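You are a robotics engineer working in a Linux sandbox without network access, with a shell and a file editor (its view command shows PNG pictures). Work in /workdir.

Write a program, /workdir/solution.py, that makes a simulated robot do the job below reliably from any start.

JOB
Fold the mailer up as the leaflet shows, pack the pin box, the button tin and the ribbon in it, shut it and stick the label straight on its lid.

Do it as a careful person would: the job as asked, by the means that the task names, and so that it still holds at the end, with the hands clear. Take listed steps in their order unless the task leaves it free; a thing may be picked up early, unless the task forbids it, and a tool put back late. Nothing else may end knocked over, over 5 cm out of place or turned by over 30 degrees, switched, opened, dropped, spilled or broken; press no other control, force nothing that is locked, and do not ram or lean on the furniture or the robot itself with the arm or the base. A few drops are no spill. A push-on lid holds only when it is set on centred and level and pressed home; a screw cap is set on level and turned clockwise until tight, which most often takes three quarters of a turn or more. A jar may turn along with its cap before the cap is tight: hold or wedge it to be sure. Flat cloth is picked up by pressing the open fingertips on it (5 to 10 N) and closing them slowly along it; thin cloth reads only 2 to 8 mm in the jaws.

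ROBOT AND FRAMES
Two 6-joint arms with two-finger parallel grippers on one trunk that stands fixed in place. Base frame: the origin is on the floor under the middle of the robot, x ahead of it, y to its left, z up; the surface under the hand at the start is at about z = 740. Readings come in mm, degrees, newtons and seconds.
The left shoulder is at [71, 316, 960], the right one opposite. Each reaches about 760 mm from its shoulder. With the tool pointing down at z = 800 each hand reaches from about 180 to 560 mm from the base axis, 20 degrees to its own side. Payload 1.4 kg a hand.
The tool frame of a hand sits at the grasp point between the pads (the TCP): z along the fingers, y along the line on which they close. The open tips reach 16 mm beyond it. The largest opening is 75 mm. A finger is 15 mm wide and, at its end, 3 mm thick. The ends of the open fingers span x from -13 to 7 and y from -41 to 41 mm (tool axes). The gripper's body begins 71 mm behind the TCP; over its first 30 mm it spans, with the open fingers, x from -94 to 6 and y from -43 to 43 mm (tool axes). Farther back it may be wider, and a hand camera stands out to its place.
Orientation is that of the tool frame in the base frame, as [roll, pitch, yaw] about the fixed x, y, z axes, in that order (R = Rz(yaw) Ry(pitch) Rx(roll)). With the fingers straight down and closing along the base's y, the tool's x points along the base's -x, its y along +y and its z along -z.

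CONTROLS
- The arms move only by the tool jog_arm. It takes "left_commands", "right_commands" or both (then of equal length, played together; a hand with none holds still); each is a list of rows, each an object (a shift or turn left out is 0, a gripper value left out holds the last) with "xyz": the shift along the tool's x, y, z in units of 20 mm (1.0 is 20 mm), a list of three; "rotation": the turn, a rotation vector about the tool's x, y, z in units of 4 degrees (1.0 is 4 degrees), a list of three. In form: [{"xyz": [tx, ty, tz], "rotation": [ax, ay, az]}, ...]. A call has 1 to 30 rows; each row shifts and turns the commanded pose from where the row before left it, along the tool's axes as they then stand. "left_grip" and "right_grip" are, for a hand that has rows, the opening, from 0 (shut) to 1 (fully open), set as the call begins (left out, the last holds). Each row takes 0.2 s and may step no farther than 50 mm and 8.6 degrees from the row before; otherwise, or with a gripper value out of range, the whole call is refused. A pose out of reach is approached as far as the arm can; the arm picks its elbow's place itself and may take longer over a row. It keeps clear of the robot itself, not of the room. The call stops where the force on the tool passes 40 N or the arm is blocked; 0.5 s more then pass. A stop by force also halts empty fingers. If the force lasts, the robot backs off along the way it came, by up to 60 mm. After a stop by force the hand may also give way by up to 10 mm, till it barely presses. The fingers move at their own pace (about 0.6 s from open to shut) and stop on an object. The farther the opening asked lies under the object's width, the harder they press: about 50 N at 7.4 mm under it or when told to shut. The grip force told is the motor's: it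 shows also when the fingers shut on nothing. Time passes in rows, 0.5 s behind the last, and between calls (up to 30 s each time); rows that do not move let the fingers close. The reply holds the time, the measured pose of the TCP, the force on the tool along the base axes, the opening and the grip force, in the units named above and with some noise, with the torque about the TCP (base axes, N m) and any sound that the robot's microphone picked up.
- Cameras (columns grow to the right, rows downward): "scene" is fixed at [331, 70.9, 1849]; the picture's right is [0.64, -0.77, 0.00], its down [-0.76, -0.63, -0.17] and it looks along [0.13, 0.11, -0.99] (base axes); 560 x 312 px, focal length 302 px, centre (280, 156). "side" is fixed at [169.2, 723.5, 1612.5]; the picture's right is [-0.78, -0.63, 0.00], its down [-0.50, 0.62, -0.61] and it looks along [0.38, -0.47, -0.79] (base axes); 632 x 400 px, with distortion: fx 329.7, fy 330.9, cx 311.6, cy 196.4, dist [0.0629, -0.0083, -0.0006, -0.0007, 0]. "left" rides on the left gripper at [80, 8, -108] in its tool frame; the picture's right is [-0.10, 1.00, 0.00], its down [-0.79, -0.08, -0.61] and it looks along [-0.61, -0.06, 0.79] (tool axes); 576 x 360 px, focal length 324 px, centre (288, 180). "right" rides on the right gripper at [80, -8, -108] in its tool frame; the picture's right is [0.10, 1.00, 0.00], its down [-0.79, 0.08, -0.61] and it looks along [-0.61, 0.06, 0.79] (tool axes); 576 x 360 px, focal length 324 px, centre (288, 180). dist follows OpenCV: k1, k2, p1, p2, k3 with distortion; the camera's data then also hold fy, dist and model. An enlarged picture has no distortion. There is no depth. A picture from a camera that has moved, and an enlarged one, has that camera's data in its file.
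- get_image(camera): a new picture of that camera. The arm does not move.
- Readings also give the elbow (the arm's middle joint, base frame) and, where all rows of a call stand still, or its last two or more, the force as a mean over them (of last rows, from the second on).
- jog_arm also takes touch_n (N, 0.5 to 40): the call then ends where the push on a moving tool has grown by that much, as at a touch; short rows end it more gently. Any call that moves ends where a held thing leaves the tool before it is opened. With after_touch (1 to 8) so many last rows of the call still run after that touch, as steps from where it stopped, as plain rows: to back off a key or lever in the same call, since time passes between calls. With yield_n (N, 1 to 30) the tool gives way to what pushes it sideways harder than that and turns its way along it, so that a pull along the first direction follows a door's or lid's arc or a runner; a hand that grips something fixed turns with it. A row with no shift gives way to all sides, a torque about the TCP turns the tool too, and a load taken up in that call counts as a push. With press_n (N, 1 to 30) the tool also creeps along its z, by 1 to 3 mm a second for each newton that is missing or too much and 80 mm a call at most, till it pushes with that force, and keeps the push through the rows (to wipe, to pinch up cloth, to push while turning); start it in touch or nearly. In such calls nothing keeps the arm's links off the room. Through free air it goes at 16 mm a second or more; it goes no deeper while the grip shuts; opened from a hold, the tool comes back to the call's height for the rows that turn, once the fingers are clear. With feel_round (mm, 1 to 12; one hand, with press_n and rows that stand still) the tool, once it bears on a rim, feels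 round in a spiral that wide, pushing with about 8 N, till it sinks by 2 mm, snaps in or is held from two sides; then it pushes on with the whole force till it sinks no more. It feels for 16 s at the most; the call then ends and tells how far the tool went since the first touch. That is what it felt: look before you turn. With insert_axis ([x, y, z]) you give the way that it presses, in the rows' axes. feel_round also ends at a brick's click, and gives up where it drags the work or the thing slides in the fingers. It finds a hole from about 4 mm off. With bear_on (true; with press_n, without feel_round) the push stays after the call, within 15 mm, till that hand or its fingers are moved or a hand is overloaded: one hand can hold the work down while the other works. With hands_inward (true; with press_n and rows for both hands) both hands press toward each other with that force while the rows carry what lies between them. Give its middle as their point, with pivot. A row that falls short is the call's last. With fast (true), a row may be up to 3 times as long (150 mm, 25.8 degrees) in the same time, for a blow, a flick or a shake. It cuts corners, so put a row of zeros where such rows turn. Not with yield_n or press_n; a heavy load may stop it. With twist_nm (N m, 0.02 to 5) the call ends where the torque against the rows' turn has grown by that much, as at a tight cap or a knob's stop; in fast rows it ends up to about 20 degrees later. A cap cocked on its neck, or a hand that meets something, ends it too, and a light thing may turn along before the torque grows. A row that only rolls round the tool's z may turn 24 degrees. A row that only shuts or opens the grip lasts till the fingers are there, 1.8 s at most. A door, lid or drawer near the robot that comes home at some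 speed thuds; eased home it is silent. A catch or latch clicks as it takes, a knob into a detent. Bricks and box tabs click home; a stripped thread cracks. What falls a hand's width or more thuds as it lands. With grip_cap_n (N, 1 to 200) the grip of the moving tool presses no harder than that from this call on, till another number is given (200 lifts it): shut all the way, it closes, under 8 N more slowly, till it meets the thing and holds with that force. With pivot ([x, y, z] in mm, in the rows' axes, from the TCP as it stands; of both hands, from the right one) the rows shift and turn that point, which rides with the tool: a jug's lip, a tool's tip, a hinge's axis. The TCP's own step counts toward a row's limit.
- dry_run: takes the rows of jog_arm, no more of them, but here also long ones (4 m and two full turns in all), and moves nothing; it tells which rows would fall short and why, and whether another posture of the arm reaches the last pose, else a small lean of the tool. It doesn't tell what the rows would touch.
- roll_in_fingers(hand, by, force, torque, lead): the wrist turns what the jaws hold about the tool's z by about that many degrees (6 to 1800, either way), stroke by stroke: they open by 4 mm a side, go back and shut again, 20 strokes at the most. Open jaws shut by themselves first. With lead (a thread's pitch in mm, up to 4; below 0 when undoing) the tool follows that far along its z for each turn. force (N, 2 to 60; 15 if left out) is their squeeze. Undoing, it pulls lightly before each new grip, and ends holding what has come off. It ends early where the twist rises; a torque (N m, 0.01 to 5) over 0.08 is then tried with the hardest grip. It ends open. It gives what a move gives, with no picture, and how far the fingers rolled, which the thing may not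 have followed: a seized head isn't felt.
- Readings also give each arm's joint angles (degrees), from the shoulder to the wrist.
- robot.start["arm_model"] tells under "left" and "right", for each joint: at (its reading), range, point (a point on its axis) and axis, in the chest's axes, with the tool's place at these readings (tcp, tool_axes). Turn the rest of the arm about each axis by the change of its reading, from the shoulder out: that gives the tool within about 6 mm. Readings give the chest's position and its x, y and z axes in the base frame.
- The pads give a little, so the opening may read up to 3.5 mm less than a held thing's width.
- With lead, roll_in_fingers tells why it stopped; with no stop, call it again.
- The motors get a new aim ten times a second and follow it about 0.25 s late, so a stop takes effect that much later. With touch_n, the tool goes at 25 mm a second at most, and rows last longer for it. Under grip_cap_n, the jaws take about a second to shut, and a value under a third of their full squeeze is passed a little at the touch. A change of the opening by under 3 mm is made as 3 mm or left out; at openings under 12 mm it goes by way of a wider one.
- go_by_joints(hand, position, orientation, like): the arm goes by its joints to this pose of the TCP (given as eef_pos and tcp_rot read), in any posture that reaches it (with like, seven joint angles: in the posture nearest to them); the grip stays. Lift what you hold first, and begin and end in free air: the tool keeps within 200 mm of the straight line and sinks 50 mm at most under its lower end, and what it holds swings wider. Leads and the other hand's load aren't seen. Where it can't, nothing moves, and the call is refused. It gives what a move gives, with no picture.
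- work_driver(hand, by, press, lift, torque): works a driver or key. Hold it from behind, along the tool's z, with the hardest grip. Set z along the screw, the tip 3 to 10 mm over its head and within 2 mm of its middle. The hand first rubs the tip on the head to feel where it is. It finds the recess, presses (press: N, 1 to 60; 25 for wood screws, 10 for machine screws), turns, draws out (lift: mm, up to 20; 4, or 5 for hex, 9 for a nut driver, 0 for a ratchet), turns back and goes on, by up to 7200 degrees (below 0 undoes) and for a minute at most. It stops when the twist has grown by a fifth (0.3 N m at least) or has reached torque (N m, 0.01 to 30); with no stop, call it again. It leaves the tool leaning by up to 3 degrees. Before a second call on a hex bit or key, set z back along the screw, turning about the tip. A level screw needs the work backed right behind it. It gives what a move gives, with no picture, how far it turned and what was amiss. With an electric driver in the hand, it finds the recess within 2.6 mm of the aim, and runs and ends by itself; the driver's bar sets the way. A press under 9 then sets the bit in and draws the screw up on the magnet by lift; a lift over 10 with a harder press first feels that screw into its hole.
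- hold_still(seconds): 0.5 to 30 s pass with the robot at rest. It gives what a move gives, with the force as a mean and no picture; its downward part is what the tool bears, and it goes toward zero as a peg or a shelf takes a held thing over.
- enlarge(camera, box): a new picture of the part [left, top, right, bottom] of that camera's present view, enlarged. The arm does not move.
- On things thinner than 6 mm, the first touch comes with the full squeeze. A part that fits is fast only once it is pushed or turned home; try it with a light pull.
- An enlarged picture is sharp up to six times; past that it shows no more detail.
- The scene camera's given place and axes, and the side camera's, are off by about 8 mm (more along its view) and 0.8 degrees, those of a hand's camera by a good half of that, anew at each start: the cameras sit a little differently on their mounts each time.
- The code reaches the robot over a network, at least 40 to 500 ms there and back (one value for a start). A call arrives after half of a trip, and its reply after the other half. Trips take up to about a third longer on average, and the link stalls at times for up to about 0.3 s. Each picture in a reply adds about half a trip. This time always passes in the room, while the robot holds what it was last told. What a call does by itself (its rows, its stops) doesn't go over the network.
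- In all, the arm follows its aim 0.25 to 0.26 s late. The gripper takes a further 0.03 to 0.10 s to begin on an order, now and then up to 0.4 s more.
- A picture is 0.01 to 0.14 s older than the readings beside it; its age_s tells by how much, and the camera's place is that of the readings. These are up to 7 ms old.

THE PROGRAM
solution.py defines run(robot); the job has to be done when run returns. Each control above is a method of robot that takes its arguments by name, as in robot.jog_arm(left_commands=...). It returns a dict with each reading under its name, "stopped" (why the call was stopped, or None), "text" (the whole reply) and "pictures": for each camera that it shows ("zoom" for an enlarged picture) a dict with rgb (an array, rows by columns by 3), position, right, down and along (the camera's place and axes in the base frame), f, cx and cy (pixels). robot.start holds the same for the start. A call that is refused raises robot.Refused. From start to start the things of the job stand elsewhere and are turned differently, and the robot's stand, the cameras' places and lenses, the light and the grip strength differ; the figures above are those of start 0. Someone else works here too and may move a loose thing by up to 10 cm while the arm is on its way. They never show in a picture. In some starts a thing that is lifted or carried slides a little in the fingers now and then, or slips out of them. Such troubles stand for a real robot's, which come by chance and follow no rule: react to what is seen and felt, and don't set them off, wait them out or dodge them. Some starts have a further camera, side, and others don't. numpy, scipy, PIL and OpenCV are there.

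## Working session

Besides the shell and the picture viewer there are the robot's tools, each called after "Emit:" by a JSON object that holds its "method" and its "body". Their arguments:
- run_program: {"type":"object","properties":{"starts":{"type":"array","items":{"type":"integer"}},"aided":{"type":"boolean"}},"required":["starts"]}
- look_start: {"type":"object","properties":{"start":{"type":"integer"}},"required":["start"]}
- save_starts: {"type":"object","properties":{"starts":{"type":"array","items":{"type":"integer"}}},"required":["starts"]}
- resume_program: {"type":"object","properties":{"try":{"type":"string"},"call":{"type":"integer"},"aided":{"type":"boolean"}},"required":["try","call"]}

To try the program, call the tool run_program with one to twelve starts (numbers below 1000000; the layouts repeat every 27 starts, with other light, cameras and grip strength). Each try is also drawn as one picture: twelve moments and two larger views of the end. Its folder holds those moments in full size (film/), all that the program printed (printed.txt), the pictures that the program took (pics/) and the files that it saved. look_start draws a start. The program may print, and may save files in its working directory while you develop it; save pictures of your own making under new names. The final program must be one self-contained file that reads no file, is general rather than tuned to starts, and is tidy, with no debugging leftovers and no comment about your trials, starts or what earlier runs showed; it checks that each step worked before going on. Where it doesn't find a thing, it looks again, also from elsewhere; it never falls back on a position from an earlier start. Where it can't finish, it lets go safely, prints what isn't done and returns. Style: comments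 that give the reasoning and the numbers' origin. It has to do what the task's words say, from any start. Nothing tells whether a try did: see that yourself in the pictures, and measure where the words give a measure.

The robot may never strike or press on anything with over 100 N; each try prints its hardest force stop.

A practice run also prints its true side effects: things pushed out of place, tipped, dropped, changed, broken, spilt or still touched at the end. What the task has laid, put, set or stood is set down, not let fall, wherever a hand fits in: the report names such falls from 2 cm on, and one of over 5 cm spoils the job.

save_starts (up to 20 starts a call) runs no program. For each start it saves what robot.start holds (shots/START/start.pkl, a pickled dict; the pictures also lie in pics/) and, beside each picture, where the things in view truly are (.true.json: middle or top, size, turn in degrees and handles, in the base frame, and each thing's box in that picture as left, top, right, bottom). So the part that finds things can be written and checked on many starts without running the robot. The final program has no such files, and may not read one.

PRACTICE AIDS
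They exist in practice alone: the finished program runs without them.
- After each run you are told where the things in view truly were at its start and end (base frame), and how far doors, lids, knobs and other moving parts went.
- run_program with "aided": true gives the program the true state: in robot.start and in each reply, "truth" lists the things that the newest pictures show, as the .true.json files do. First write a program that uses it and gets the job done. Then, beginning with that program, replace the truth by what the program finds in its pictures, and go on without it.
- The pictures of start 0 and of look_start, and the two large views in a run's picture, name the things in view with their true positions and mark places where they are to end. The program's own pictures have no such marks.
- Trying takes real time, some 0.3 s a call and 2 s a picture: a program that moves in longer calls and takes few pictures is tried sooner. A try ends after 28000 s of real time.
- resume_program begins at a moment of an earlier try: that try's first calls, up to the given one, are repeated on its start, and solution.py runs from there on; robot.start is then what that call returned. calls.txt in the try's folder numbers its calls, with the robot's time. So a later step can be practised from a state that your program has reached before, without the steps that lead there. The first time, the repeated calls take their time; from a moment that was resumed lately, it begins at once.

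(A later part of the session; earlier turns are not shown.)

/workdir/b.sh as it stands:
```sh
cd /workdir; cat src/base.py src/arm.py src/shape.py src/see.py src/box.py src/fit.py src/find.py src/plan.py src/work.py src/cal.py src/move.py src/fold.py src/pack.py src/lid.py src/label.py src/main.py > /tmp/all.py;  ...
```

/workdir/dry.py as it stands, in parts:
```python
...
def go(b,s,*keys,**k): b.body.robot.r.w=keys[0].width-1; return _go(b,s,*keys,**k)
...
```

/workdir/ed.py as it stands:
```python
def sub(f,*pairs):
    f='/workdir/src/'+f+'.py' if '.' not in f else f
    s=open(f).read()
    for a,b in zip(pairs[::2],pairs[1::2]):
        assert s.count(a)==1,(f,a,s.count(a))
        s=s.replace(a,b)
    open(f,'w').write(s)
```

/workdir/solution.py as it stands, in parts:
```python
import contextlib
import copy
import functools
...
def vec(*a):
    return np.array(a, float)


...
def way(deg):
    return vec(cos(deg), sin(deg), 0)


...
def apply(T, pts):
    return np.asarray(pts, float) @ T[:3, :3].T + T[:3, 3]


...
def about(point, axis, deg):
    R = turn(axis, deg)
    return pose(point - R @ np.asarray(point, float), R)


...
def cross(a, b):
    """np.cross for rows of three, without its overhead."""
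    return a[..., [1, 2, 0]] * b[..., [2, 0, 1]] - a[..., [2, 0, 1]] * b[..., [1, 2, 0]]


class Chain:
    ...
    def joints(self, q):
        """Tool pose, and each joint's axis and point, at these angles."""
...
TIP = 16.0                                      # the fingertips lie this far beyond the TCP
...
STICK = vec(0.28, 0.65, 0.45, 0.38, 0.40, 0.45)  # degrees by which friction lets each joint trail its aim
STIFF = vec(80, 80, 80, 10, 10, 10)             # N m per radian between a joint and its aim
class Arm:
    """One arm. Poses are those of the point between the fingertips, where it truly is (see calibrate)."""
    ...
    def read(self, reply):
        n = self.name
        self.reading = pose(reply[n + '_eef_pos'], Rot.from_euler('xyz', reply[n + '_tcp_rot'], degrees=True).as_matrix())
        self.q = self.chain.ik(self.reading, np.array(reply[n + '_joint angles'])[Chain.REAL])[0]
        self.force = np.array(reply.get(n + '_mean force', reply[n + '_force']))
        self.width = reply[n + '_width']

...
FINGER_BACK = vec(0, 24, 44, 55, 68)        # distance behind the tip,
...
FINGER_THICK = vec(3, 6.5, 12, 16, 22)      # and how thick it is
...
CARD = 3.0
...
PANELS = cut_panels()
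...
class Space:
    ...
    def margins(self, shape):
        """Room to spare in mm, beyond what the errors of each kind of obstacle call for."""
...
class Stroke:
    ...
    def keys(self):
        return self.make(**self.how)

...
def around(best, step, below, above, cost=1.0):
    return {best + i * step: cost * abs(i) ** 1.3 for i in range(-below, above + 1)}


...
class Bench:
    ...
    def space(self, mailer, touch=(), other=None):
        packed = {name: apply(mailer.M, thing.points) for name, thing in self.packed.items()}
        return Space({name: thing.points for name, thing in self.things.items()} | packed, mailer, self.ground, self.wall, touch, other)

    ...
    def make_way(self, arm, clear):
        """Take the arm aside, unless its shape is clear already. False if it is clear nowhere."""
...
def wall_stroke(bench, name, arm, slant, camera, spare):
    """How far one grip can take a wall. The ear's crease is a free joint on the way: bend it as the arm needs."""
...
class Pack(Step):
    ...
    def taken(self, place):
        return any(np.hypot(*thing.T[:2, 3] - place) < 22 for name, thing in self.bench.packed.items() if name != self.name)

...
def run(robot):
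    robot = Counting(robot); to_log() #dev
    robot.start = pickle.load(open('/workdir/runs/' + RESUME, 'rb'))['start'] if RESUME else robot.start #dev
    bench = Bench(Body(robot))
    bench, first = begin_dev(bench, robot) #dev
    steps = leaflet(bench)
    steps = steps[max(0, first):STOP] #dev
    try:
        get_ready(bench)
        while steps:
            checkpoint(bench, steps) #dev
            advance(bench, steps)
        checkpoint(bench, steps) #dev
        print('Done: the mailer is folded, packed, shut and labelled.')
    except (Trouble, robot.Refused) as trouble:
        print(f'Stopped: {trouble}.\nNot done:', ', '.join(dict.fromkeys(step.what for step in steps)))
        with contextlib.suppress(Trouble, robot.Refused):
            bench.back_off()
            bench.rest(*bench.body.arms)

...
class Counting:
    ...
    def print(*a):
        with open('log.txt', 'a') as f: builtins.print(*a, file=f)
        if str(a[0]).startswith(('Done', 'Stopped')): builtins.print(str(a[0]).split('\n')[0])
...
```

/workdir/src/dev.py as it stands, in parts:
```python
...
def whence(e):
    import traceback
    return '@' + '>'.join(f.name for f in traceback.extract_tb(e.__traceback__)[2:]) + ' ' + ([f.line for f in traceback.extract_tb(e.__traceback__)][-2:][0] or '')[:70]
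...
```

```bash
cd /workdir && cat src/dev.py; grep -n "#dev$" src/*.py; sh b.sh final; python3 -m pyflakes solution.py; grep -n "print(" solution.py; wc solution.py; awk '{ if (length($0)>150) n++ } END {print n}' solution.py; sh b.sh
```

```text
import pickle, os, sys
DIGITS = 0; WANT = ['F', 'B']
np.set_printoptions(suppress=True, precision=1, linewidth=200)
class Counting:
    def __init__(self, robot): self.r, self.n, self.start, self.Refused = robot, 0, robot.start, robot.Refused
    def __getattr__(self, k):
        f = getattr(self.r, k)
        def g(**kw):
            self.n += 1
            self.last = f(**kw)
            for t in self.last.get('truth', []): TRUTH[t['name']] = t
            if k in ('jog_arm', 'hold_still', 'go_by_joints'):
                for l in self.last['text'].splitlines():
                    if not (l.startswith(('time', 'chest', 'stops so')) or 'joints allow' in l or any(l.split(':')[0].endswith(e) for e in ('eef_pos', 'tcp_rot', 'force', 'moment', 'width', 'angles', 'elbow'))): print(f'   ({self.n})', l[:250])
            return self.last
        return g
def save(body, tag, **kw):
    r = body.robot; body.wait(); body.robot = None
    pickle.dump(dict(body=body.__dict__ and {k: v for k, v in body.__dict__.items() if k not in ('left', 'right', 'arms')}, left=body.left.__dict__ | {'chain': body.left.chain.__dict__}, right=body.right.__dict__ | {'chain': body.right.chain.__dict__}, n=r.n, start=r.start, **kw), open(f'{tag}.pkl', 'wb'))
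    body.robot = r
    print('SAVED', tag, 'call', r.n)
def load(robot, path):
    d = pickle.load(open(path, 'rb'))
    r = Counting(robot); r.n = d['n']; r.start = d['start']
    body = Body(r); body.__dict__.update(d['body']); body.robot = r
    for a in body.arms:
        ch = a.chain; ch.__dict__.update(d[a.name]['chain']); a.__dict__.update(d[a.name]); a.chain = ch
    return body, d
SHORT = {'floor': 'tip', 'front wall': 'F', 'back wall': 'B', 'lid': 'LID', 'tuck flap': 'T', 'right front ear': 'rfe', 'left front ear': 'lfe', 'right back ear': 'rbe', 'left back ear': 'lbe', 'right outer wall': 'RO', 'left outer wall': 'LO', 'right wall top': 'RT', 'left wall top': 'LT', 'right inner wall': 'RI', 'left inner wall': 'LI', 'right lid wing': 'rw', 'left lid wing': 'lw'}
def true_M(seen):
    a = seen['mailer']; ang = {k: seen['mailer ' + k]['now'] for k in PANELS if 'mailer ' + k in seen}
    def known(k): return k == 'floor' or (k in ang and known(PANELS[k].parent))
    ks = [k for k in ang if known(PANELS[k].parent)]; m = Mailer(np.eye(4), ang)
    def res(x):
        M = on_table(*x); out = [x - vec(*a['centre'][:2], a['yaw'])]
        for k in ks:
            F = M @ m.frames[PANELS[k].parent]; e = apply(inv(F), seen['mailer ' + k]['pivot']) - PANELS[k].hinge
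            out.append([e @ PANELS[k].out] + ([e @ PANELS[k].axis] if 'ear' not in k and 'wing' not in k else []))
        return np.concatenate(out)
    return on_table(*least_squares(res, vec(*a['centre'][:2], a['yaw']), loss='soft_l1').x)
def whence(e):
    import traceback
    return '@' + '>'.join(f.name for f in traceback.extract_tb(e.__traceback__)[2:]) + ' ' + ([f.line for f in traceback.extract_tb(e.__traceback__)][-2:][0] or '')[:70]
def why(s, **kw):
    for k, v in kw.items(): s.why[k] = min(v, s.why.get(k, 99))
def note(what, *strokes):
    for s in strokes: print('  *', what, s.arm.name, s.side, str(getattr(s, 'info', {k: np.round(v).astype(int).tolist() for k, v in s.how.items()})).replace('\n', '').replace('.', '').replace('  ', '').replace("'", ''), ' '.join(f'{k}:{v:.0f}' for k, v in s.why.items() if v < 10))
import time; T0 = time.time(); TRUTH = {}; CORR = np.eye(4); PEEK = True; STOP = None; RESUME = None; SURVEY = None
def announce(step): print(f'== {step.what} #{step.made} call {step.bench.body.robot.n} real {time.time() - T0:.0f} cpu {time.process_time():.0f}')
def angles_text(seen): return ' '.join(f"{v}={seen['mailer ' + k]['now']:.0f}" for k, v in SHORT.items() if 'mailer ' + k in seen and abs(seen['mailer ' + k]['now']) >= 1.5)
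def peek(bench, tag, stroke=None, finger=0, at=(0, 30, 50), size=150):
    body, M = bench.body, bench.mailer.M; r = body.robot; s = ''
    if stroke: tag += f' tip {bench.fingertip(stroke, finger)} w {stroke.arm.width} f {M[:3, :3].T @ stroke.arm.felt * vec(stroke.side, 1, 1)}'
    if PEEK:
        cam = 'side' if 'side' in r.start['pictures'] else 'scene'
        pic = Picture(r.start['pictures'][cam]); p = apply(M, at)
        c = pic.pixels(p); s = size * pic.f / np.linalg.norm(p - pic.T[:3, 3]); k = pic.size[0] / pic.size[1]
        rep = r.enlarge(camera=cam, box=[int(v) for v in np.clip([c[0] - s * k, c[1] - s, c[0] + s * k, c[1] + s], 0, np.tile(pic.size, 2))])
        seen = {t['name']: t for t in rep.get('truth', [])}; s = angles_text(seen)
        if 'mailer' in seen:
            m = seen['mailer']; e = inv(M) @ CORR @ true_M(seen); s += f" | M {e[0, 3]:.1f} {e[1, 3]:.1f} {heading(e[:, 0]):.1f}" + (f" tilt {m['tilt']}" if m['tilt'] else '')
    print(f'  [{r.n}] {tag}: {s}', '@', M[:2, 3].round(), body.heard[-40:])
def lpeek(bench, stroke, tag): peek(bench, tag, stroke, size=80)
def true_things(th, C=np.eye(4)):
    at = lambda n, z=0: C @ shifted(on_table(*th[n]['centre'][:2], th[n]['yaw']), z * Z)
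    out = {n: Thing(at(n, 8), ITEMS[n], 3) for n in ITEMS}
    a, b = (vec(*th[n]['centre']) for n in ('button tin', 'ribbon'))
    out['board'] = Thing(C @ on_table(*(a + b)[:2] / 2, heading(b - a) + 90), (100, 230, 8), 4)
    out['feeder'] = Thing(at('label') @ pose(47 * Y), SIZES['feeder']); out['label'] = Thing(at('label', 75), SIZES['label'])
    return out
def things_of(i, C=np.eye(4)):
    import json, glob
    return true_things({t['name']: t for t in json.load(open(glob.glob(f'/workdir/shots/{i}/pics/*scene.true.json')[0]))['things']}, C)
def true_mailer(guess):
    return Mailer(CORR @ true_M(TRUTH), {**guess.angles, 'floor': TRUTH['mailer']['tilt'] or 0, **{k: TRUTH['mailer ' + k]['now'] for k in SHORT if 'mailer ' + k in TRUTH}})
def compare(m, t):
    e = inv(t.M) @ m.M
    return f"err {e[0, 3]:.1f} {e[1, 3]:.1f} {heading(e[:, 0]):.1f} | " + ' '.join(f'{v}={m.angles[k]:.0f}' + (f'({t.angles[k]:.0f})' if abs(m.angles[k] - t.angles[k]) > 2.5 else '') for k, v in SHORT.items() if max(abs(m.angles[k]), abs(t.angles[k])) > 3)
def slim(p): return {k: v for k, v in p.__dict__.items() if k not in ('edges', 'evidence', 'logs')}
def surveyed(bench, guesses, loose, pics, share):
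    t = true_mailer(bench.mailer) if 'mailer' in TRUTH else bench.mailer; n = bench.body.robot.n
    pickle.dump(dict(guess=(guesses[0].M, guesses[0].angles), others=[g.angles for g in guesses[1:]], true=(t.M, t.angles), found=(bench.mailer.M, bench.mailer.angles), loose=loose, pics=[slim(p) for p in pics]), open(f'v{n:04d}.pkl', 'wb'))
    text = compare(bench.mailer, t)
    print(f'  <{n}> {share:.2f} at {bench.mailer.M[:2, 3].round()} {heading(bench.mailer.M[:, 0]):.0f}', text if len(pics) > 2 else text.split('|')[0])
    for k in [k for k in TRUTH if k.startswith('mailer ')]: del TRUTH[k]
def inspected(bench, name, camera, outline, x, score):
    T, t, e = outline.placed(x), TRUTH.get('parts board' if name == 'board' else name), ''
    if t: e = f"err {(T[:3, 3] - apply(CORR, t['centre']))[:2]} {wrap(heading(T[:, 0]) - t['yaw'] - heading(CORR[:, 0]), 180) * (not outline.round):.1f}"
    pickle.dump(dict(name=name, F=outline.F, x=x, pic=slim(outline.pic), true=t and apply(CORR, t['centre'])), open(f'i{bench.body.robot.n:04d}.pkl', 'wb'))
    print(f'  ({bench.body.robot.n}) {name} {camera} {score:.2f} at {T[:3, 3].round()} by {x}', e)
def calibrated(bench, pic, m):
    global CORR
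    if 'mailer' in TRUTH: CORR = bench.mailer.M @ inv(true_M(TRUTH))
    print('scene', round(RIM.agreement(bench.mailer, [bench.body.overhead], [pic], 2) / len(pic.edges[0]), 2), (inv(pic.T) @ bench.body.overhead)[:3, 3], 'corr', apply(CORR, bench.mailer.M[:3, 3]) - bench.mailer.M[:3, 3], round(heading(CORR[:, 0]), 2))
def checkpoint(bench, steps):
    k = len(leaflet(bench)[:STOP]) - len(steps); f = lambda d: {n: (t.T, t.size, t.berth) for n, t in d.items()}
    save(bench.body, f'k{k:02d}', k=k, M=bench.mailer.M, angles=bench.mailer.angles, things=f(bench.things), packed=f(bench.packed), table=bench.table, span=(bench.wall,), corr=CORR)
def begin_dev(bench, robot):
    global CORR, get_ready
    if not RESUME: return bench, 0
    body, d = load(robot.r, '/workdir/runs/' + RESUME); bench = Bench(body); bench.ground = TABLE
    bench.mailer, bench.table, CORR = Mailer(d['M'], d['angles']), d['table'], d['corr']
    bench.things, bench.packed = ({n: Thing(*v) for n, v in d[k].items()} for k in ('things', 'packed'))
    bench.wall = d['span'][0]
    if SURVEY:
        bench.mailer = Mailer(*pickle.load(open(f"/workdir/runs/{RESUME.split('/')[0]}/v{SURVEY:04d}.pkl", 'rb'))['found'])
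        body.robot.n = SURVEY; body.wait(); body.anchor(*body.arms)
        for a in body.arms: a.resync()
    get_ready = lambda bench: None
    return bench, d['k']
def to_log():
    import builtins
    global print
    def print(*a):
        with open('log.txt', 'a') as f: builtins.print(*a, file=f)
        if str(a[0]).startswith(('Done', 'Stopped')): builtins.print(str(a[0]).split('\n')[0])
src/cal.py:56:        print('calibrated', unmoved, M[:2, 3].round(1), round(heading(M[:, 0]), 1), round(misfit, 2)) #dev
src/cal.py:66:    calibrated(bench, pic, _) #dev
src/cal.py:92:    inspected(bench, 'board', 'scene', outline, x, score) #dev
src/fold.py:58:        peek(bench, f'{_} est {deg - short:.0f}', stroke) #dev
src/fold.py:101:        peek(bench, 'tipped', stroke, down.finger) #dev
src/fold.py:170:    stroke = Stroke(arm, arm.side, lambda: keys, {}, cost, touch) #dev
src/fold.py:171:    stroke.info = slant, camera, np.array(path + home)[[0, len(path), -1]].T.round(), round(swing); return stroke #dev
src/fold.py:219:        peek(bench, 'held', stroke) #dev
src/fold.py:296:            peek(bench, f'{keys[-3].point}', stroke) #dev
src/fold.py:354:            peek(self.bench, f'in {ahead}', stroke) #dev
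src/fold.py:365:            bench.follow_holder(); peek(bench, 'pressed', stroke) #dev
src/fold.py:369:            peek(bench, f'{force}', stroke) #dev
src/fold.py:372:                peek(bench, 'level', stroke) #dev
src/label.py:117:        lpeek(bench, lay, 'down') #dev
src/lid.py:73:            peek(bench, f'{keys[8].point}', stroke) #dev
src/lid.py:129:            peek(bench, f'{key.point} {key.push}', stroke, key.finger) #dev
src/main.py:36:    robot = Counting(robot); to_log() #dev
src/main.py:37:    robot.start = pickle.load(open('/workdir/runs/' + RESUME, 'rb'))['start'] if RESUME else robot.start #dev
src/main.py:39:    bench, first = begin_dev(bench, robot) #dev
src/main.py:41:    steps = steps[max(0, first):STOP] #dev
src/main.py:45:            checkpoint(bench, steps) #dev
src/main.py:47:        checkpoint(bench, steps) #dev
src/move.py:109:    note(f'move {goal[:2, 3].round()} {heading(goal[:, 0]):.0f} x{share:.1f}', *strokes) #dev
src/move.py:160:        print(f'  here {here[0]:.1f} free {free[0]:.1f} best {least:.1f} after', locals().get('n')) #dev
src/move.py:212:            announce(self) #dev
src/move.py:219:                print('  TROUBLE', trouble, whence(trouble)) #dev
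src/pack.py:145:            note('staged', *staged[1:]) #dev
src/pack.py:194:            peek(bench, f'down {keys[3].point}', put) #dev
src/pack.py:198:            peek(bench, f'over {over.point}', put) #dev
src/work.py:80:    note(f'{plan[0]:.1f}', *plan[1:]) #dev
src/work.py:139:        stroke.why = {} #dev
src/work.py:144:            why(stroke, reach=arm.slack(q) - 3 * left) #dev
src/work.py:150:                why(stroke, aimtrunk=stroke.shapes[-1].from_trunk() - 8, aim=2 * arm.room(aimed)) #dev
src/work.py:156:                why(stroke, **margins) #dev
src/work.py:173:                    why(stroke, arm=min([shape.from_arm(other) - 8 for shape in stroke.shapes])) #dev
src/work.py:264:        surveyed(self, guesses, loose, pics, share) #dev
src/work.py:349:            inspected(self, name, camera, outline, x, score) #dev
src/work.py:454:            peek(self, f'{_} {key.point} {key.push + extra}', stroke, key.finger) #dev
src/work.py:479:        peek(self, f'held {upright.point}', stroke) #dev
src/work.py:503:            peek(self, f'holds {touch.point}', stroke) #dev
2812:        print('Done: the mailer is folded, packed, shut and labelled.')
2814:        print(f'Stopped: {trouble}.\nNot done:', ', '.join(dict.fromkeys(step.what for step in steps)))
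  2817  18687 146508 solution.py
10
python3.13: No module named pyflakes
```

```bash
cd /workdir && sed -n 135,229p src/move.py && sed -n 130,180p src/work.py && sed -n 40,70p src/cal.py
```

```text
    offset = DICE.uniform(-1, 1, 3) * (15, 15, 7.5)     # so that a second search tries other places
    grid = [on_table(*x + offset) for x in itertools.product(range(305, 486, 30), range(-280, 321, 30), range(-135, -44, 15))]
    for T in sorted((T for T in grid if room(apply(T, card)) > 12), key=awkward):
        tightest = min(18, room(apply(M, card)) - 2, room(apply(T, card)) - 2)
        if (all(room(apply(between(M, T, t), card)) > tightest for t in np.arange(0.1, 1, 0.1))
                and all(bench.on_top(*apply(T, (*foot, 0))[:2]) for foot in feet)):
            yield T


def make_room(bench, plan):
    """The strokes of plan(bench). The mailer is moved first if they would have much more room elsewhere."""
    here = plan(bench)
    free = plan(bench.supposing(HANDIEST, things={})) if here[0] > EFFORT else here
    if here[0] >= free[0] + EFFORT:
        look_around(bench)
        here = plan(bench)
    for tolerance in (bench.tolerance, np.inf):
        if here[0] < free[0] + EFFORT:
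            break
        least, goal = here[0] - EFFORT, None
        for n, T in enumerate(likely_places(bench, free[1:])):
            least, goal = best_of([(least, goal), (plan(bench.supposing(T))[0], T)])
            if least < free[0] + np.interp(n, [0, 12, 150], [1, 7, 18]) or n > 150:
                break
        print(f'  here {here[0]:.1f} free {free[0]:.1f} best {least:.1f} after', locals().get('n')) #dev
        if (here[0] if goal is None else least) > free[0] + tolerance:
            return strokes_of(NO_PLAN)
        if goal is None:
            break
        left = np.inf
        while left > 1:
            move_toward(bench, goal)
            bench.survey()
            before, left = left, np.divide(gap(bench.mailer.M, goal), (20, 6)).max()
            if left > before - 0.4:
                break
        here = plan(bench)
        if here[0] < least + EFFORT:
            break
    return strokes_of(here)


class Step:
    """One thing to achieve: plan finds its strokes, do makes them, and done judges by what was seen afterwards."""
    tries = 4
    after = ()          # steps that have to come first
    needs = ()          # steps that are made good first, if they no longer hold
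    loose = ()          # creases that may have any angle afterwards
    others = ()         # how several creases lie if it fails

    def __init__(self, bench, what):
        self.bench, self.what, self.made = bench, what, 0

    def attempt(self):
        self.do(*make_room(self.bench, self.plan))

    def look(self):
        self.bench.survey(self.loose, self.others)

    def recover(self):
        for last in (False, True):
            try:
                self.bench.back_off()
                self.look()
                return look_around(self.bench)
            except Trouble:
                if last:
                    raise

    def achieve(self):
        why, self.made = 'it did not stay', 0
        for _ in range(self.tries + 3):
            if self.done() or self.made >= self.tries:
                break
            for step in self.needs:
                step.achieve()
            announce(self) #dev
            self.bench.latest = None
            try:
                self.attempt()
                self.look()
                self.made += 1
            except Trouble as trouble:
                print('  TROUBLE', trouble, whence(trouble)) #dev
                why = trouble
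                if not isinstance(trouble, Moved):
                    self.made += 1
                    self.bench.failed += filter(None, [self.bench.latest])
                if self.bench.latest or not isinstance(trouble, NoRoom):
                    self.recover()
                if isinstance(trouble, NoRoom):
                    raise
        if not self.done():
            raise Trouble(f'could not {self.what} ({why})')
    def space(self, mailer, touch=(), other=None):
        packed = {name: apply(mailer.M, thing.points) for name, thing in self.packed.items()}
        return Space({name: thing.points for name, thing in self.things.items()} | packed, mailer, self.ground, self.wall, touch, other)

    # ------------------------------------------------------------------ planning

    def examine(self, stroke, least):
        """Find the stroke's postures and the room that they leave; give up once it is under least."""
        arm, stroke.shapes, spare, q = stroke.arm, [], np.inf, None
        stroke.why = {} #dev
        for key in stroke.keys:
            T, push, contact = key.placed(self.mailer.M, stroke.side)
            q, left = arm.solve(T) if q is None else arm.follow(T, q)
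            spare = min(spare, arm.slack(q) - 3 * left)
            why(stroke, reach=arm.slack(q) - 3 * left) #dev
            if spare >= least and np.linalg.norm(push) > 2:
                # The robot checks the posture that it is aimed at, which under a push lies far from the true one.
                aimed = arm.strained(q, push, contact)
                stroke.shapes.append(Shape(arm, aimed - arm.bend(aimed), key.width))
                spare = min(spare, stroke.shapes[-1].from_trunk() - 8, 2 * arm.room(aimed))
                why(stroke, aimtrunk=stroke.shapes[-1].from_trunk() - 8, aim=2 * arm.room(aimed)) #dev
            if spare >= least:
                stroke.shapes.append(Shape(arm, q, key.width))
                mailer = self.mailer.folded(key.angles, stroke.side).carried(key.carried)
                margins = self.space(mailer, stroke.touch).margins(stroke.shapes[-1])
                spare = min(spare, *margins.values())
                why(stroke, **margins) #dev
            if spare < least:
                break
        return spare

    def ranked(self, strokes, beside, count=1):
        """Plans for the best few of the strokes, while the other arm passes through the shapes beside[arm]."""
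        found = []
        for stroke in sorted(strokes, key=lambda stroke: stroke.cost):
            limit = found[count - 1][0] if len(found) >= count else 60
            if stroke.cost >= limit:
                break
            least = max(-6, np.interp(limit - stroke.cost, [0, 4, 52], [10, 0, -20]))      # the inverse of crowding
            spare = self.examine(stroke, least)
            for other in beside.get(stroke.arm, ()):
                if spare >= least:
                    spare = min([shape.from_arm(other) - 8 for shape in stroke.shapes] + [spare])
                    why(stroke, arm=min([shape.from_arm(other) - 8 for shape in stroke.shapes])) #dev
            if spare >= least:
                found = sorted(found + [(stroke.cost + crowding(spare) + 6 * sum(map(stroke.like, self.failed)), stroke)], key=lambda plan: plan[0])
        return found[:count]

    def plan(self, strokes):
        """The best of the strokes, with the other arm at rest."""
        return best_of(self.ranked(strokes, {self.body.other(arm): [Shape(arm, self.lookout(arm), 75)] for arm in self.body.arms}))
def calibrate(bench):
    """The readings are degrees off, the scene camera by centimetres. The flat blank is a known target for both."""
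    body, blank = bench.body, Blank()
    bench.mailer = Mailer(find_blank(bench, blank))
    for _ in range(3):
        bench.rest(*body.arms)
        bench.mailer, views = Mailer(find_blank(bench, blank)), {arm: [] for arm in body.arms}
        for arm in body.arms:
            for q in view_postures(bench, arm):
                with contextlib.suppress(Trouble):
                    bench.travel(arm, q, 75)
                    body.wait()
                    views[arm].append(body.look(arm.name))
            bench.rest(arm)
        unmoved = np.dot(gap(bench.mailer.M, find_blank(bench, blank)), (1, 3)) < 8
        M, errors, misfit = adjust(blank, views, bench.mailer.M)
        print('calibrated', unmoved, M[:2, 3].round(1), round(heading(M[:, 0]), 1), round(misfit, 2)) #dev
        if unmoved and misfit < 2.5:
            break
    else:
        raise Trouble('the views of the flat mailer do not agree')
    for arm, e in zip(views, errors):
        arm.offset, arm.mount, arm.base = arm.corrected(e)
    pic = body.close_up('scene', bench.mailer.points(PANELS))
    bench.mailer, pic.doubts = Mailer(M), vec(8, 8, 16, 1, 1, 1)
    _, _, (body.overhead,) = RIM.fit(bench.mailer, np.full(len(PANELS) + 3, 1e-3), [pic])
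    calibrated(bench, pic, _) #dev
    find_blank(bench, blank)


def find_label(bench, likely=None):
```

```bash
cd /workdir && sh b.sh final && cat > lint.py <<'E'
import ast, re, collections, builtins
src=open('solution.py').read(); t=ast.parse(src)
loads=collections.Counter(n.id for n in ast.walk(t) if isinstance(n,ast.Name) and isinstance(n.ctx,ast.Load))
attrs=collections.Counter(n.attr for n in ast.walk(t) if isinstance(n,ast.Attribute) and isinstance(n.ctx,ast.Load))
defined=set(dir(builtins))
for n in ast.walk(t):
    if isinstance(n,(ast.FunctionDef,ast.ClassDef)):
        defined.add(n.name)
        if not loads[n.name] and not attrs[n.name] and not n.name.startswith('__'): print('unused def',n.name,n.lineno)
    if isinstance(n,ast.Name) and isinstance(n.ctx,ast.Store):
        defined.add(n.id)
        if not loads[n.id] and not attrs[n.id] and n.id!='_': print('unused name',n.id,n.lineno)
    if isinstance(n,ast.arg): defined.add(n.arg)
    if isinstance(n,ast.ExceptHandler): defined.add(n.name)
    if isinstance(n,ast.alias):
        defined.add(n.asname or n.name)
        if not loads[n.asname or n.name]: print('unused import',n.name)
    if isinstance(n,ast.Attribute) and isinstance(n.ctx,ast.Store) and not attrs[n.attr]: print('unused attr',n.attr,n.lineno)
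    if isinstance(n,ast.FunctionDef):
        l={m.id for m in ast.walk(n) if isinstance(m,ast.Name) and isinstance(m.ctx,ast.Load)}
        for m in ast.walk(n):
            if isinstance(m,ast.Name) and isinstance(m.ctx,ast.Store) and m.id not in l and m.id!='_': print('unused local',m.id,m.lineno)
        for a in n.args.args:
            if a.arg not in l and a.arg!='self': print('unused arg',a.arg,n.name,n.lineno)
print('undefined',set(loads)-defined)
E
python3 lint.py; grep -n -i -E "truth|debug|trial|start [0-9]|run [0-9]|pickle|open\(" solution.py; awk 'length($0)>150 {print NR": "length($0)}' solution.py; sh b.sh
```

```text
unused def run 2805
unused def felt 234
unused local above 1553
unused attr force 205
unused attr berth 1003
undefined set()
954: 159
1375: 151
1730: 162
1736: 156
1952: 152
2115: 158
2160: 152
2162: 153
2375: 160
2529: 164
```

```bash
cd /workdir && sed -n 1,110p src/arm.py; grep -n "above" src/*.py | head; grep -n "berth" src/*.py; awk 'length($0)>150 && !/#dev$/ && FILENAME!="src/dev.py" {print FILENAME":"FNR": "$0}' src/*.py
```

```text
# ---------------------------------------------------------------------------------------------- the arms

TIP = 16.0                                      # the fingertips lie this far beyond the TCP
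FLEX = vec(0, 0.05, 0.05, 0.75, 0.55, 0)        # degrees that each joint sags, unseen by its motor, per N m of weight
GIVE = vec(0.06, 0.06, 0.06, 0.42, 0.42, 0.42)  # the same per N m of push, from pressing a fingertip on the table
STICK = vec(0.28, 0.65, 0.45, 0.38, 0.40, 0.45)  # degrees by which friction lets each joint trail its aim
STIFF = vec(80, 80, 80, 10, 10, 10)             # N m per radian between a joint and its aim


class Arm:
    """One arm. Poses are those of the point between the fingertips, where it truly is (see calibrate)."""

    def __init__(self, name, start):
        self.name = name
        self.side = 1 if name == 'right' else -1
        self.chain = Chain(start['arm_model'][name], np.array(start['chest position']))
        self.offset = np.zeros(6)               # error of each motor's zero, degrees
        self.base = np.eye(4)                   # error of the place where it is bolted on
        self.read(start)
        self.mount = inv(self.reading) @ Picture(start['pictures'][name]).T
        self.grip = 1.0
        self.load = 0                           # how far beyond the fingertips the middle of a carried thing lies
        self.contact = np.zeros(3)              # where the hand pushes, from between the fingertips in tool axes
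        self.resync()

    def read(self, reply):
        n = self.name
        self.reading = pose(reply[n + '_eef_pos'], Rot.from_euler('xyz', reply[n + '_tcp_rot'], degrees=True).as_matrix())
        self.q = self.chain.ik(self.reading, np.array(reply[n + '_joint angles'])[Chain.REAL])[0]
        self.force = np.array(reply.get(n + '_mean force', reply[n + '_force']))
        self.width = reply[n + '_width']

    def resync(self):
        """The robot takes its present pose as its aim at the start and after a stop."""
        self.sent, self.aim_q, self.lead = self.reading.copy(), self.q.copy(), np.zeros(6)
        self.wanted = self.q.copy()
        self.push = np.zeros(3)                 # force that the fingertips are to put on what they touch, N

    def corrected(self, errors):
        """Offset, mount and base with these errors, six for each."""
        shoulder = pose(self.chain.point[0])
        return errors[:6], self.mount @ nudge(errors[6:12]), shoulder @ nudge(errors[12:]) @ inv(shoulder)

    def bend(self, q):
        return self.offset + FLEX * self.chain.weight(q)

    def tool(self, q):
        return self.base @ self.chain.fk(q + self.bend(q))

    def tips(self, q):
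        return self.tool(q) @ pose(TIP * Z)

    @property
    def torque(self):
        """What the joints put on the things touched, from how far they trail their aims (N m)."""
        return STIFF * np.radians(self.wanted - self.q)

    @property
    def felt(self):
        """The force that the fingertip puts on what it touches. The joints with the least friction count most."""
        T, ax, pt = self.chain.joints(self.q)
        doubt = STIFF * np.radians(STICK)
        return np.linalg.lstsq(cross(ax, apply(T, TIP * Z + self.contact) - pt) / 1000 / doubt[:, None], self.torque / doubt, rcond=None)[0]

    @property
    def now(self):
        return self.tips(self.q - GIVE * self.torque)

    @property
    def aim(self):
        return self.tips(self.aim_q)

    def follow(self, T, q, lever=200):
        """Motor angles near q that put the fingertips at T, and the error left."""
        true, left = self.chain.ik(inv(self.base) @ T @ pose(-TIP * Z), q + self.bend(q), lever)
        return true - self.bend(true - self.offset), left

    def solve(self, T):
        """As follow, but from any posture; joints at their very ends count as error."""
        best = None
        for seed in [self.aim_q] + [vec(self.aim_q[0], 30, 85, 35, 90, roll) for roll in (0, 85, -85)]:
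            q, left = self.follow(T, seed)
            left += max(0, 1.5 - self.room(q))
            if best is None or left < best[1]:
                best = q, left
            if left < 0.5:
                break
        return best

    def watching(self, target, place):
        """Motor angles that bring the camera near place and show it the target clear of the fingers, 15 degrees off its axis."""
        def misses(q):
            camera = self.tool(q) @ self.mount
            return np.r_[camera[:3, 3] - place, 2000 * (unit(apply(inv(camera), target)) - vec(0, -sin(15), cos(15))), 0.05 * q]
        return least_squares(misses, vec(-30, 0, 95, 70, 55, -70), bounds=(self.chain.lo + 6, self.chain.hi - 6), max_nfev=25).x

    def room(self, q):
        return np.min(np.r_[q - self.chain.lo, self.chain.hi - q])

    def slack(self, q):
        """About how many mm the hand can go on before a joint ends or the elbow is straight, which it is at 15 degrees."""
        return min(2 * self.room(q) - 3, 0.021 * (q[2] - 15) ** 2 - 4)

    def row(self, q, fast=False):
        """The jog row toward q. Each joint is aimed ahead by its friction, in the way that it last moved."""
        if len(q) > 6:
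            q, self.push = q[:6], q[6:]
        self.lead = np.clip(self.lead + 6 * (q - self.aim_q), -STICK, STICK)
src/fold.py:114:    """The jaws hold a wall's ear, coming from slant degrees above the ear's own direction."""
src/fold.py:129:        """Turned as they will hold the ear, but centred on it as it lies, and the lower finger above the table."""
src/fold.py:316:    That leaves the tab above its slot, as the narrow wall top bends less than the inner wall. So the palm presses on
src/lid.py:107:            above = astride(lid, flap, out=28, **how).moved(8 * Z, push=0 * Z, width=62)
src/lid.py:108:            keys = [above.moved(vec(0, -25, 50)), above, astride(max(lid, 8), 82, out=32, **how).moved(0, width=62)]
src/move.py:20:    """The jaws take the front wall from above, stand it upright and press the mailer down by it, or take it along by D."""
src/move.py:28:        above = at(rest, 36).moved(turn(wall.axis, rest - 90) @ vec(12, 0, 45))
src/move.py:29:        return carrying([above, at(rest, 36), at(rest, CARD), at(90, CARD, force)], D)
src/pack.py:11:    """The jaws around a thing whose foot is at this place, their tips 2 mm above what it stands on."""
src/plan.py:69:            # Less of the second and third joints lifts the hand, and above the work there is mostly room.
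src/dev.py:97:    k = len(leaflet(bench)[:STOP]) - len(steps); f = lambda d: {n: (t.T, t.size, t.berth) for n, t in d.items()}
src/plan.py:6:    """A block, or a round thing, that stands at the pose T of its foot. The arms keep berth mm away from it."""
src/plan.py:8:    def __init__(self, T, size, berth=10):
src/plan.py:9:        self.T, self.size, self.berth = T, vec(*size), berth
src/plan.py:10:        half = np.maximum(self.size / 2 + berth - 10, 1)
src/plan.py:37:            out['arm'] = (shape.from_arm(self.other) - 8) / 2       # in passing, the robot's own check wants twice the berth
src/find.py:58:             grid = [by * np.arange(-np.ceil(far / by), np.ceil(far / by) + 1) for far, by in ((reach, step), (reach, step), (sway * (not self.round), turned))]
src/fold.py:33:         return CARD / 2 + max(max(6 * x, np.interp(back, FINGER_BACK, FINGER_HEEL) * x) + np.interp(back, FINGER_BACK, FINGER_THICK) * abs(y) - back * z
src/fold.py:200:                 plan = ready.plan(filter(None, [wall_stroke(ready, self.name, arm, slant, camera, spare) for slant in range(0, 66, 8) for camera in (1, -1)]))
src/fold.py:246:             sweep = [crease.key(deg, 37, R, lean_on=-np.interp(deg, [90, 125], [0, 0.4 * front])) for deg in np.linspace(crease.rest, self.MOST - 8, 7)]
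src/fold.py:248:             home = [crease.key(deg, radius, R).moved(0, push=0 * Z, angles={self.name: max(deg, 85)}) for deg, radius in ((120, 37), (90, 38), (60, 43))]
src/lid.py:32:         strokes = variants([self.arm], make, [self.NAME], first=around(0, 10, 1, 1), last=around(-25, 10, 2, 1), tilt=around(60, 8, 2, 1), roll=around(0, 30, 3, 0))
src/move.py:36:     return functools.reduce(np.dot, [about(PANELS[name].hinge, PANELS[name].axis, deg) for name, deg in (('back wall', wall), ('lid', lid), ('tuck flap', flap))])
src/move.py:42:     return Key(apply(F, (u, v, CARD / 2)), F[:3, :3] @ axes(-way(90 - slant), way(-slant)), CARD, angles={'back wall': wall, 'lid': lid, 'tuck flap': flap})
src/pack.py:77:         places = {place: np.hypot(*vec(*place) - SLOTS[self.name]) ** 0.5 + 12 * self.taken(place) for place in places if abs(place[0]) + self.size[1] / 2 < 72}
src/work.py:293:             if (unit(apply(inv(camera), target))[2] > cos(22) and not self.hidden(T, camera[:3, 3], radius) and min(space.margins(there).values()) > 15
```

```bash
cd /workdir && sh b.sh final; sed -n 1545,1566p solution.py; sed -n 50,62p src/find.py; sed -n 28,34p src/lid.py; sed -n 33,44p src/move.py; sed -n 72,82p src/pack.py; sed -n 286,298p src/work.py; grep -n "contact" src/*.py | grep -v dev; sh b.sh
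```

```text
        """The mailer goes where the hand that holds it goes."""
        held, now = self.holder.keys[3].placed(np.eye(4), self.holder.side)[0], self.holder.arm.now
        yaw = heading((now @ inv(held))[:, 1]) - 90
        self.mailer = Mailer(on_table(*(now[:3, 3] - turn(Z, yaw) @ held[:3, 3])[:2], yaw), self.mailer.angles)

    @contextlib.contextmanager
    def gripped(self, stroke):
        """One hand holds a panel meanwhile. The stroke's keys: above, around it, shut, and pressing down."""
        above, around_it, shut, upright = stroke.keys[:4]
        self.begin(stroke)
        self.poise(stroke, around_it)
        self.pinch(stroke, shut)
        self.holder = stroke
        self.go(stroke, upright, squeeze=CARD)
        if abs(self.fingertip(stroke)[2] - upright.point[2]) > 11:
            raise Trouble(f'the {stroke.arm.name} jaws have no proper hold')
        self.expect(upright.angles)
        self.follow_holder()
        yield
        self.follow_holder()
        self.go(stroke, stroke.keys[2], squeeze=CARD)
        self.go(stroke, *[stroke.keys[1]] * 2, stroke.keys[0])
        contrast = self.shown(pts - step * out) - self.shown(pts + step * out)
        contrast = contrast[0] if len(contrast) == 1 else 10 * (contrast ** 2).sum(0)
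        return (contrast / (np.abs(contrast) + 0.15)).mean(1)

    def refine(self, x, reach, sway=90):
        """The best x, y, yaw within reach (mm) and sway (degrees) of x, and its score."""
        for step in (5, 2.5, 1.2, 0.5):
            turned = np.degrees(2 * step / self.size.max())
            grid = [by * np.arange(-np.ceil(far / by), np.ceil(far / by) + 1) for far, by in ((reach, step), (reach, step), (sway * (not self.round), turned))]
            poses = x + np.array(list(itertools.product(*grid)))
            x, reach, sway = poses[self.scores(poses, max(step, 1.5)).argmax()], 1.5 * step, 1.5 * turned
        return x, self.scores(x[None], 3)[0]

            sweep = [at(deg, 41, 0.45) for deg in np.linspace(crease.rest, self.most - 6, 8)]
            home = [at(deg, radius).moved(0, angles={self.NAME: max(deg, 92)}) for deg, radius in ((125, 40), (95, 41), (65, 46))]
            return [behind.back(45), behind] + sweep + home + [home[-1].back(45)]

        strokes = variants([self.arm], make, [self.NAME], first=around(0, 10, 1, 1), last=around(-25, 10, 2, 1), tilt=around(60, 8, 2, 1), roll=around(0, 30, 3, 0))
        return held.plan_pair(strokes, lambda arm: by_lid(bench, arm, lid, 7))


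def lid_frame(lid, flap=0, wall=90):
    """The tuck flap's frame; with the flap straight, that is the lid's too."""
    return functools.reduce(np.dot, [about(PANELS[name].hinge, PANELS[name].axis, deg) for name, deg in (('back wall', wall), ('lid', lid), ('tuck flap', flap))])


def by_flap(u, v, slant, lid, flap, wall=90):
    """The jaws hold the flap from its free edge, slanting to their own side, their tips at u, v of the flat blank."""
    F = lid_frame(lid, flap, wall)
    return Key(apply(F, (u, v, CARD / 2)), F[:3, :3] @ axes(-way(90 - slant), way(-slant)), CARD, angles={'back wall': wall, 'lid': lid, 'tuck flap': flap})


            roll += place[0] / 4
            key = clasp(vec(*place, CARD + self.size[2] * self.taken(place)), -90 - roll / 3, tilt_inside(place[1]) + tilt, self.size[1], roll)
            return put_keys(key, out_of_mailer(key))

        places = [(u + du, v + dv) for u, v in SLOTS.values() for du, dv in ((0, 0), (-3, 0), (3, 0), (0, -4), (0, 3))]
        places = {place: np.hypot(*vec(*place) - SLOTS[self.name]) ** 0.5 + 12 * self.taken(place) for place in places if abs(place[0]) + self.size[1] / 2 < 72}
        return variants([arm], make, [self.name], side=1, place=places, tilt=around(0, 3, 1, 1, 0.3), roll=around(0, 3, 1, 1))

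    def puts_on_table(self, pick):
        """To a free place between the thing and the mailer, and turned so that it can be taken as packing needs it."""
        bench, M = self.bench, self.bench.mailer.M

    def overlook(self, arm, T):
        """Bring the hand's camera nearly over T. False if it finds no clear view even of the thing's middle."""
        space, target = self.space(self.mailer), T[:3, 3]
        for radius, dx, dy, dz in itertools.product((22, 14), (-30, 20, -80, -140, 60), (0, -60, 60), (330, 280)):
            q = arm.watching(target, target + (dx, arm.side * dy, dz))
            camera, there = arm.tool(q) @ arm.mount, Shape(arm, q, 75)
            if (unit(apply(inv(camera), target))[2] > cos(22) and not self.hidden(T, camera[:3, 3], radius) and min(space.margins(there).values()) > 15
                    and self.make_way(self.body.other(arm), lambda shape: shape.from_arm(there) > 60)):
                self.travel(arm, q, 75)
                self.body.wait()
                return True
        return False
src/arm.py:25:        self.contact = np.zeros(3)              # where the hand pushes, from between the fingertips in tool axes
src/arm.py:65:        return np.linalg.lstsq(cross(ax, apply(T, TIP * Z + self.contact) - pt) / 1000 / doubt[:, None], self.torque / doubt, rcond=None)[0]
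src/arm.py:114:    def strained(self, q, push, contact):
src/arm.py:117:        return q + cross(ax, apply(T, TIP * Z + contact) - pt) @ push / 1000 * (np.degrees(1 / STIFF) + GIVE)
src/arm.py:122:        J = cross(ax, apply(T, TIP * Z + self.contact) - pt)
src/arm.py:126:        self.wanted = self.strained(self.aim_q, self.push, self.contact)
src/work.py:30:        M, flip, contact = M @ self.carried, vec(side, 1, 1), self.finger * self.width / 2 * Y
src/work.py:31:        T = pose(flip * (self.point - self.R @ contact), flip[:, None] * self.R * vec(1, side, 1))
src/work.py:32:        return M @ T, M[:3, :3] @ (flip * self.push), side * contact - self.behind * Z
src/work.py:141:            T, push, contact = key.placed(self.mailer.M, stroke.side)
src/work.py:147:                aimed = arm.strained(q, push, contact)
src/work.py:412:            B, next_push, arm.contact = key.placed(self.mailer.M, stroke.side)
```

```bash
cd /workdir && grep -n "\.force\b\|\.felt\|\.berth" *.py src/*.py | grep -v "^solution" | head; cat > tidy1.py <<'E'
from ed import sub
sub('base', 'import contextlib\n', '''"""Fold the mailer, pack it, shut it and label it.

The hands' readings are degrees off, so the arms and the cameras are first calibrated on the flat blank. From then on
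a model of the mailer, with an angle for each crease, is fitted to the pictures after every step. It tells whether the
step worked, and the next is planned on it: of the many ways to hold the hands, the one with the most room is taken,
and the mailer is moved first where none has enough. Card springs back, so each fold is bent beyond its aim and held.

The joints are soft and there is no force sensor, so a push is made by aiming the joints beyond the touch.
Lengths are in mm, angles in degrees and forces in N.
"""
import contextlib
''')
sub('arm', '''    @property
    def felt(self):
        """The force that the fingertip puts on what it touches. The joints with the least friction count most."""
        T, ax, pt = self.chain.joints(self.q)
        doubt = STIFF * np.radians(STICK)
        return np.linalg.lstsq(cross(ax, apply(T, TIP * Z + self.contact) - pt) / 1000 / doubt[:, None], self.torque / doubt, rcond=None)[0]

''', '', '''        self.force = np.array(reply.get(n + '_mean force', reply[n + '_force']))
''', '')
open('src/dev.py','a').write('''def felt(self):
    T, ax, pt = self.chain.joints(self.q)
    doubt = STIFF * np.radians(STICK)
    return np.linalg.lstsq(cross(ax, apply(T, TIP * Z + self.contact) - pt) / 1000 / doubt[:, None], self.torque / doubt, rcond=None)[0]
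Arm.felt = property(felt)
''')
sub('plan', 'self.T, self.size, self.berth = T, vec(*size), berth\n', 'self.T, self.size = T, vec(*size)\n        self.berth = berth #dev\n')
sub('work', '''        self.go(stroke, stroke.keys[2], squeeze=CARD)
        self.go(stroke, *[stroke.keys[1]] * 2, stroke.keys[0])''', '''        above, around_it, shut = stroke.keys[:3]        # they may have been revised meanwhile
        self.go(stroke, shut, squeeze=CARD)
        self.go(stroke, around_it, around_it, above)''', 'above, around_it, shut, upright = stroke.keys[:4]', 'around_it, shut, upright = stroke.keys[1:4]',
'''radius) and min(space.margins(there).values()) > 15
                    and self.make_way(''', '''radius)
                    and min(space.margins(there).values()) > 15
                    and self.make_way(''')
sub('find', '''np.ceil(far / by) + 1) for far, by in''', '''np.ceil(far / by) + 1)
                    for far, by in''')
sub('fold', '''FINGER_HEEL) * x) + np.interp(back, FINGER_BACK, FINGER_THICK) * abs(y) - back * z
                              for back''', '''FINGER_HEEL) * x)
                              + np.interp(back, FINGER_BACK, FINGER_THICK) * abs(y) - back * z for back''',
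'''                plan = ready.plan(filter(None, [wall_stroke(ready, self.name, arm, slant, camera, spare) for slant in range(0, 66, 8) for camera in (1, -1)]))
''', '''                strokes = [wall_stroke(ready, self.name, arm, slant, camera, spare) for slant in range(0, 66, 8) for camera in (1, -1)]
                plan = ready.plan(filter(None, strokes))
''', '''0.4 * front])) for deg in''', '''0.4 * front]))
                     for deg in''', '''max(deg, 85)}) for deg, radius''', '''max(deg, 85)})
                    for deg, radius''')
sub('lid', '''last=around(-25, 10, 2, 1), tilt=''', '''last=around(-25, 10, 2, 1),
                           tilt=''')
sub('move', '''    return functools.reduce(np.dot, [about(PANELS[name].hinge, PANELS[name].axis, deg) for name, deg in (('back wall', wall), ('lid', lid), ('tuck flap', flap))])
''', '''    creases = ('back wall', wall), ('lid', lid), ('tuck flap', flap)
    return functools.reduce(np.dot, [about(PANELS[name].hinge, PANELS[name].axis, deg) for name, deg in creases])
''', '''way(-slant)), CARD, angles={'back wall': wall, 'lid': lid, 'tuck flap': flap})''', '''way(-slant)), CARD,
               angles={'back wall': wall, 'lid': lid, 'tuck flap': flap})''',
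'''                print('  TROUBLE', trouble, whence(trouble)) #dev
''', '''                print('  TROUBLE', trouble, whence(trouble)) #dev
                print(f'A try to {self.what} was broken off: {trouble}.')
''')
sub('pack', '''12 * self.taken(place) for place in places if''', '''12 * self.taken(place)
                  for place in places if''')
sub('main', '''    except (Trouble, robot.Refused) as trouble:
''', '''    except Exception as trouble:        # whatever went wrong, the hands have to let go
''')
E
PYTHONPATH=. python3 tidy1.py; sh b.sh final; python3 lint.py; awk 'length($0)>140' solution.py | wc -l;  awk 'length($0)>120' solution.py | wc -l; sh b.sh; cat dry.py | head -60
```

```text
src/arm.py:32:        self.force = np.array(reply.get(n + '_mean force', reply[n + '_force']))
src/dev.py:54:    if stroke: tag += f' tip {bench.fingertip(stroke, finger)} w {stroke.arm.width} f {M[:3, :3].T @ stroke.arm.felt * vec(stroke.side, 1, 1)}'
src/dev.py:97:    k = len(leaflet(bench)[:STOP]) - len(steps); f = lambda d: {n: (t.T, t.size, t.berth) for n, t in d.items()}
src/plan.py:9:        self.T, self.size, self.berth = T, vec(*size), berth
unused def run 2818
undefined set()
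27
155
import sys,io,contextlib,os,time,pickle,multiprocessing as mp
os.environ['OMP_NUM_THREADS']='1'
exec(compile(open(os.environ.get('SOL','/workdir/solution.py')).read(),os.environ.get('SOL','/workdir/solution.py'),'exec'))
os.makedirs('/tmp/dry',exist_ok=True); os.chdir('/tmp/dry')
LAY=pickle.load(open('/workdir/lay.pkl','rb')); rng=np.random.default_rng(int(os.environ.get('SEED',0)))
class Fake:
    class Refused(Exception): pass
    def __init__(s,i): s.start=pickle.load(open(f'/workdir/shots/{i}/start.pkl','rb')); s.i=i; s.rows=0; s.hold=2.3
    def rep(s):
        r={'stopped':None,'text':'heard click','time':0}
        for a in s.bench.body.arms:
            T=a.chain.fk(a.aim_q);a.wanted=a.aim_q;n=a.name
            r.update({n+'_eef_pos':T[:3,3],n+'_tcp_rot':Rot.from_matrix(T[:3,:3]).as_euler('xyz',degrees=True),n+'_joint angles':np.insert(a.aim_q,2,0),n+'_force':np.zeros(3),n+'_width':max(s.hold,a.grip*75)})
        return r
    def jog_arm(s,**k):
        s.rows+=len(k.get('left_commands') or k['right_commands'])+3
        if any(75*k.get(n+'_grip',0)>s.hold+2 for n in ('left','right')): s.hold=2.3
        if 'grip_cap_n' in k: s.hold=s.w if k['grip_cap_n']==GENTLE else 2.3
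        return s.rep()
    def hold_still(s,**k): return s.rep()
class Counting(Counting):
    def __getattr__(s,k): s.n+=1; return getattr(s.r,k)
def get_ready(b):
    f=b.body.robot.r; f.bench=b; M,b.table,foot=LAY[f.i]; b.mailer=Mailer(M); b.things=things_of(f.i)
    b.things['leaflet']=Thing(foot@pose(10*Y,turn(X,-25)),(520,10,330),16)
    b.wall=min(next(y for y in range(-900, 0, 10) if y >= b.wall or b.on_top(450, y) and b.on_top(550, y)), b.where('feeder')[1,3]-210)
    b.rest(*b.body.arms)
    if os.environ.get('CAL'):
        for arm in b.body.arms:
            for q in view_postures(b,arm): b.travel(arm,q,75)
            b.rest(arm)
        list(b.viewpoints())
    b.ground=TABLE; b.table=cv2.convexHull(np.float32(np.vstack([b.table[:,0]]+[t.points[t.points[:,2]<TABLE+15,:2] for t in b.things.values()])))
def see(b,cams,loose=(),others=()):
    if 'lid' in loose and 'back wall' in loose:
        b.mailer=Mailer(b.mailer.M@pose(np.r_[rng.normal(size=2)*8,0],turn(Z,rng.normal()*5)),b.mailer.angles)
    if len(cams)>2: print('  <>',b.mailer.M[:2,3].round(),round(heading(b.mailer.M[:,0])),compare(b.mailer,b.mailer).split('|')[1][:50])
    return 0,1
Bench.see=see
_go=Bench.go
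def go(b,s,*keys,**k): b.body.robot.r.w=keys[0].width-1; return _go(b,s,*keys,**k)
Bench.go=go
Bench.inspect=lambda b,name,cam,T,*a,**k: T
def find_label(b,likely): return b.standing('label',likely)
def peek(*a,**k): pass
to_log=lpeek=checkpoint=peek; RESUME=None; STOP=int(os.environ['STOP']) if 'STOP' in os.environ else None
def one(i):
    global rng; rng=np.random.default_rng([int(os.environ.get("SEED",0)),i]); out=io.StringIO(); t0=time.time(); f=Fake(i)
    with contextlib.redirect_stdout(out):
        try: run(f)
        except Exception: import traceback; print('Stopped',traceback.format_exc())
    s=out.getvalue(); open(f'/tmp/dry/{i}.txt','w').write(s)
    sc=[float(x) for x in re.findall(r'\* ([\d.]+) ',s)]
    return f"{i}: {time.time()-t0:.0f}s calls {f.bench.body.robot.n} sim {f.rows/5:.0f}s moves {s.count('* move')} tries {s.count('== ')} troubles {s.count('TROUBLE')} staged {s.count('staged')//2} "+' '.join(l[:140] for l in s.splitlines() if l.startswith('Stopped'))
if __name__=='__main__':
    ids=[int(a) for a in sys.argv[1:]] or range(27)
    for r in mp.Pool(2).imap_unordered(one,ids): print(r,flush=True)
```

```bash
cd /workdir && PYTHONPATH=. python3 - <<'E'
from ed import sub
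sub('main', '''the hands have to let go
''', '''the hands have to let go
        import traceback; print(traceback.format_exc()) #dev
''')
E
sh b.sh; cp solution.py /tmp/sol_dry.py; SEED=1 SOL=/tmp/sol_dry.py python3 dry.py 2 8; sh b.sh final; python3 lint.py; python3 -c "
for l in (7,19,22,12,24,18,2,9,14,4,10,6): print(2025+l, end=', ')"; python3 -c "print(2025%27)"
```

```text
8: 102s calls 503 sim 1130s moves 6 tries 25 troubles 0 staged 0 
2: 104s calls 480 sim 1125s moves 3 tries 25 troubles 0 staged 0 
unused def run 2818
undefined set()
2032, 2044, 2047, 2037, 2049, 2043, 2027, 2034, 2039, 2029, 2035, 2031, 0
```

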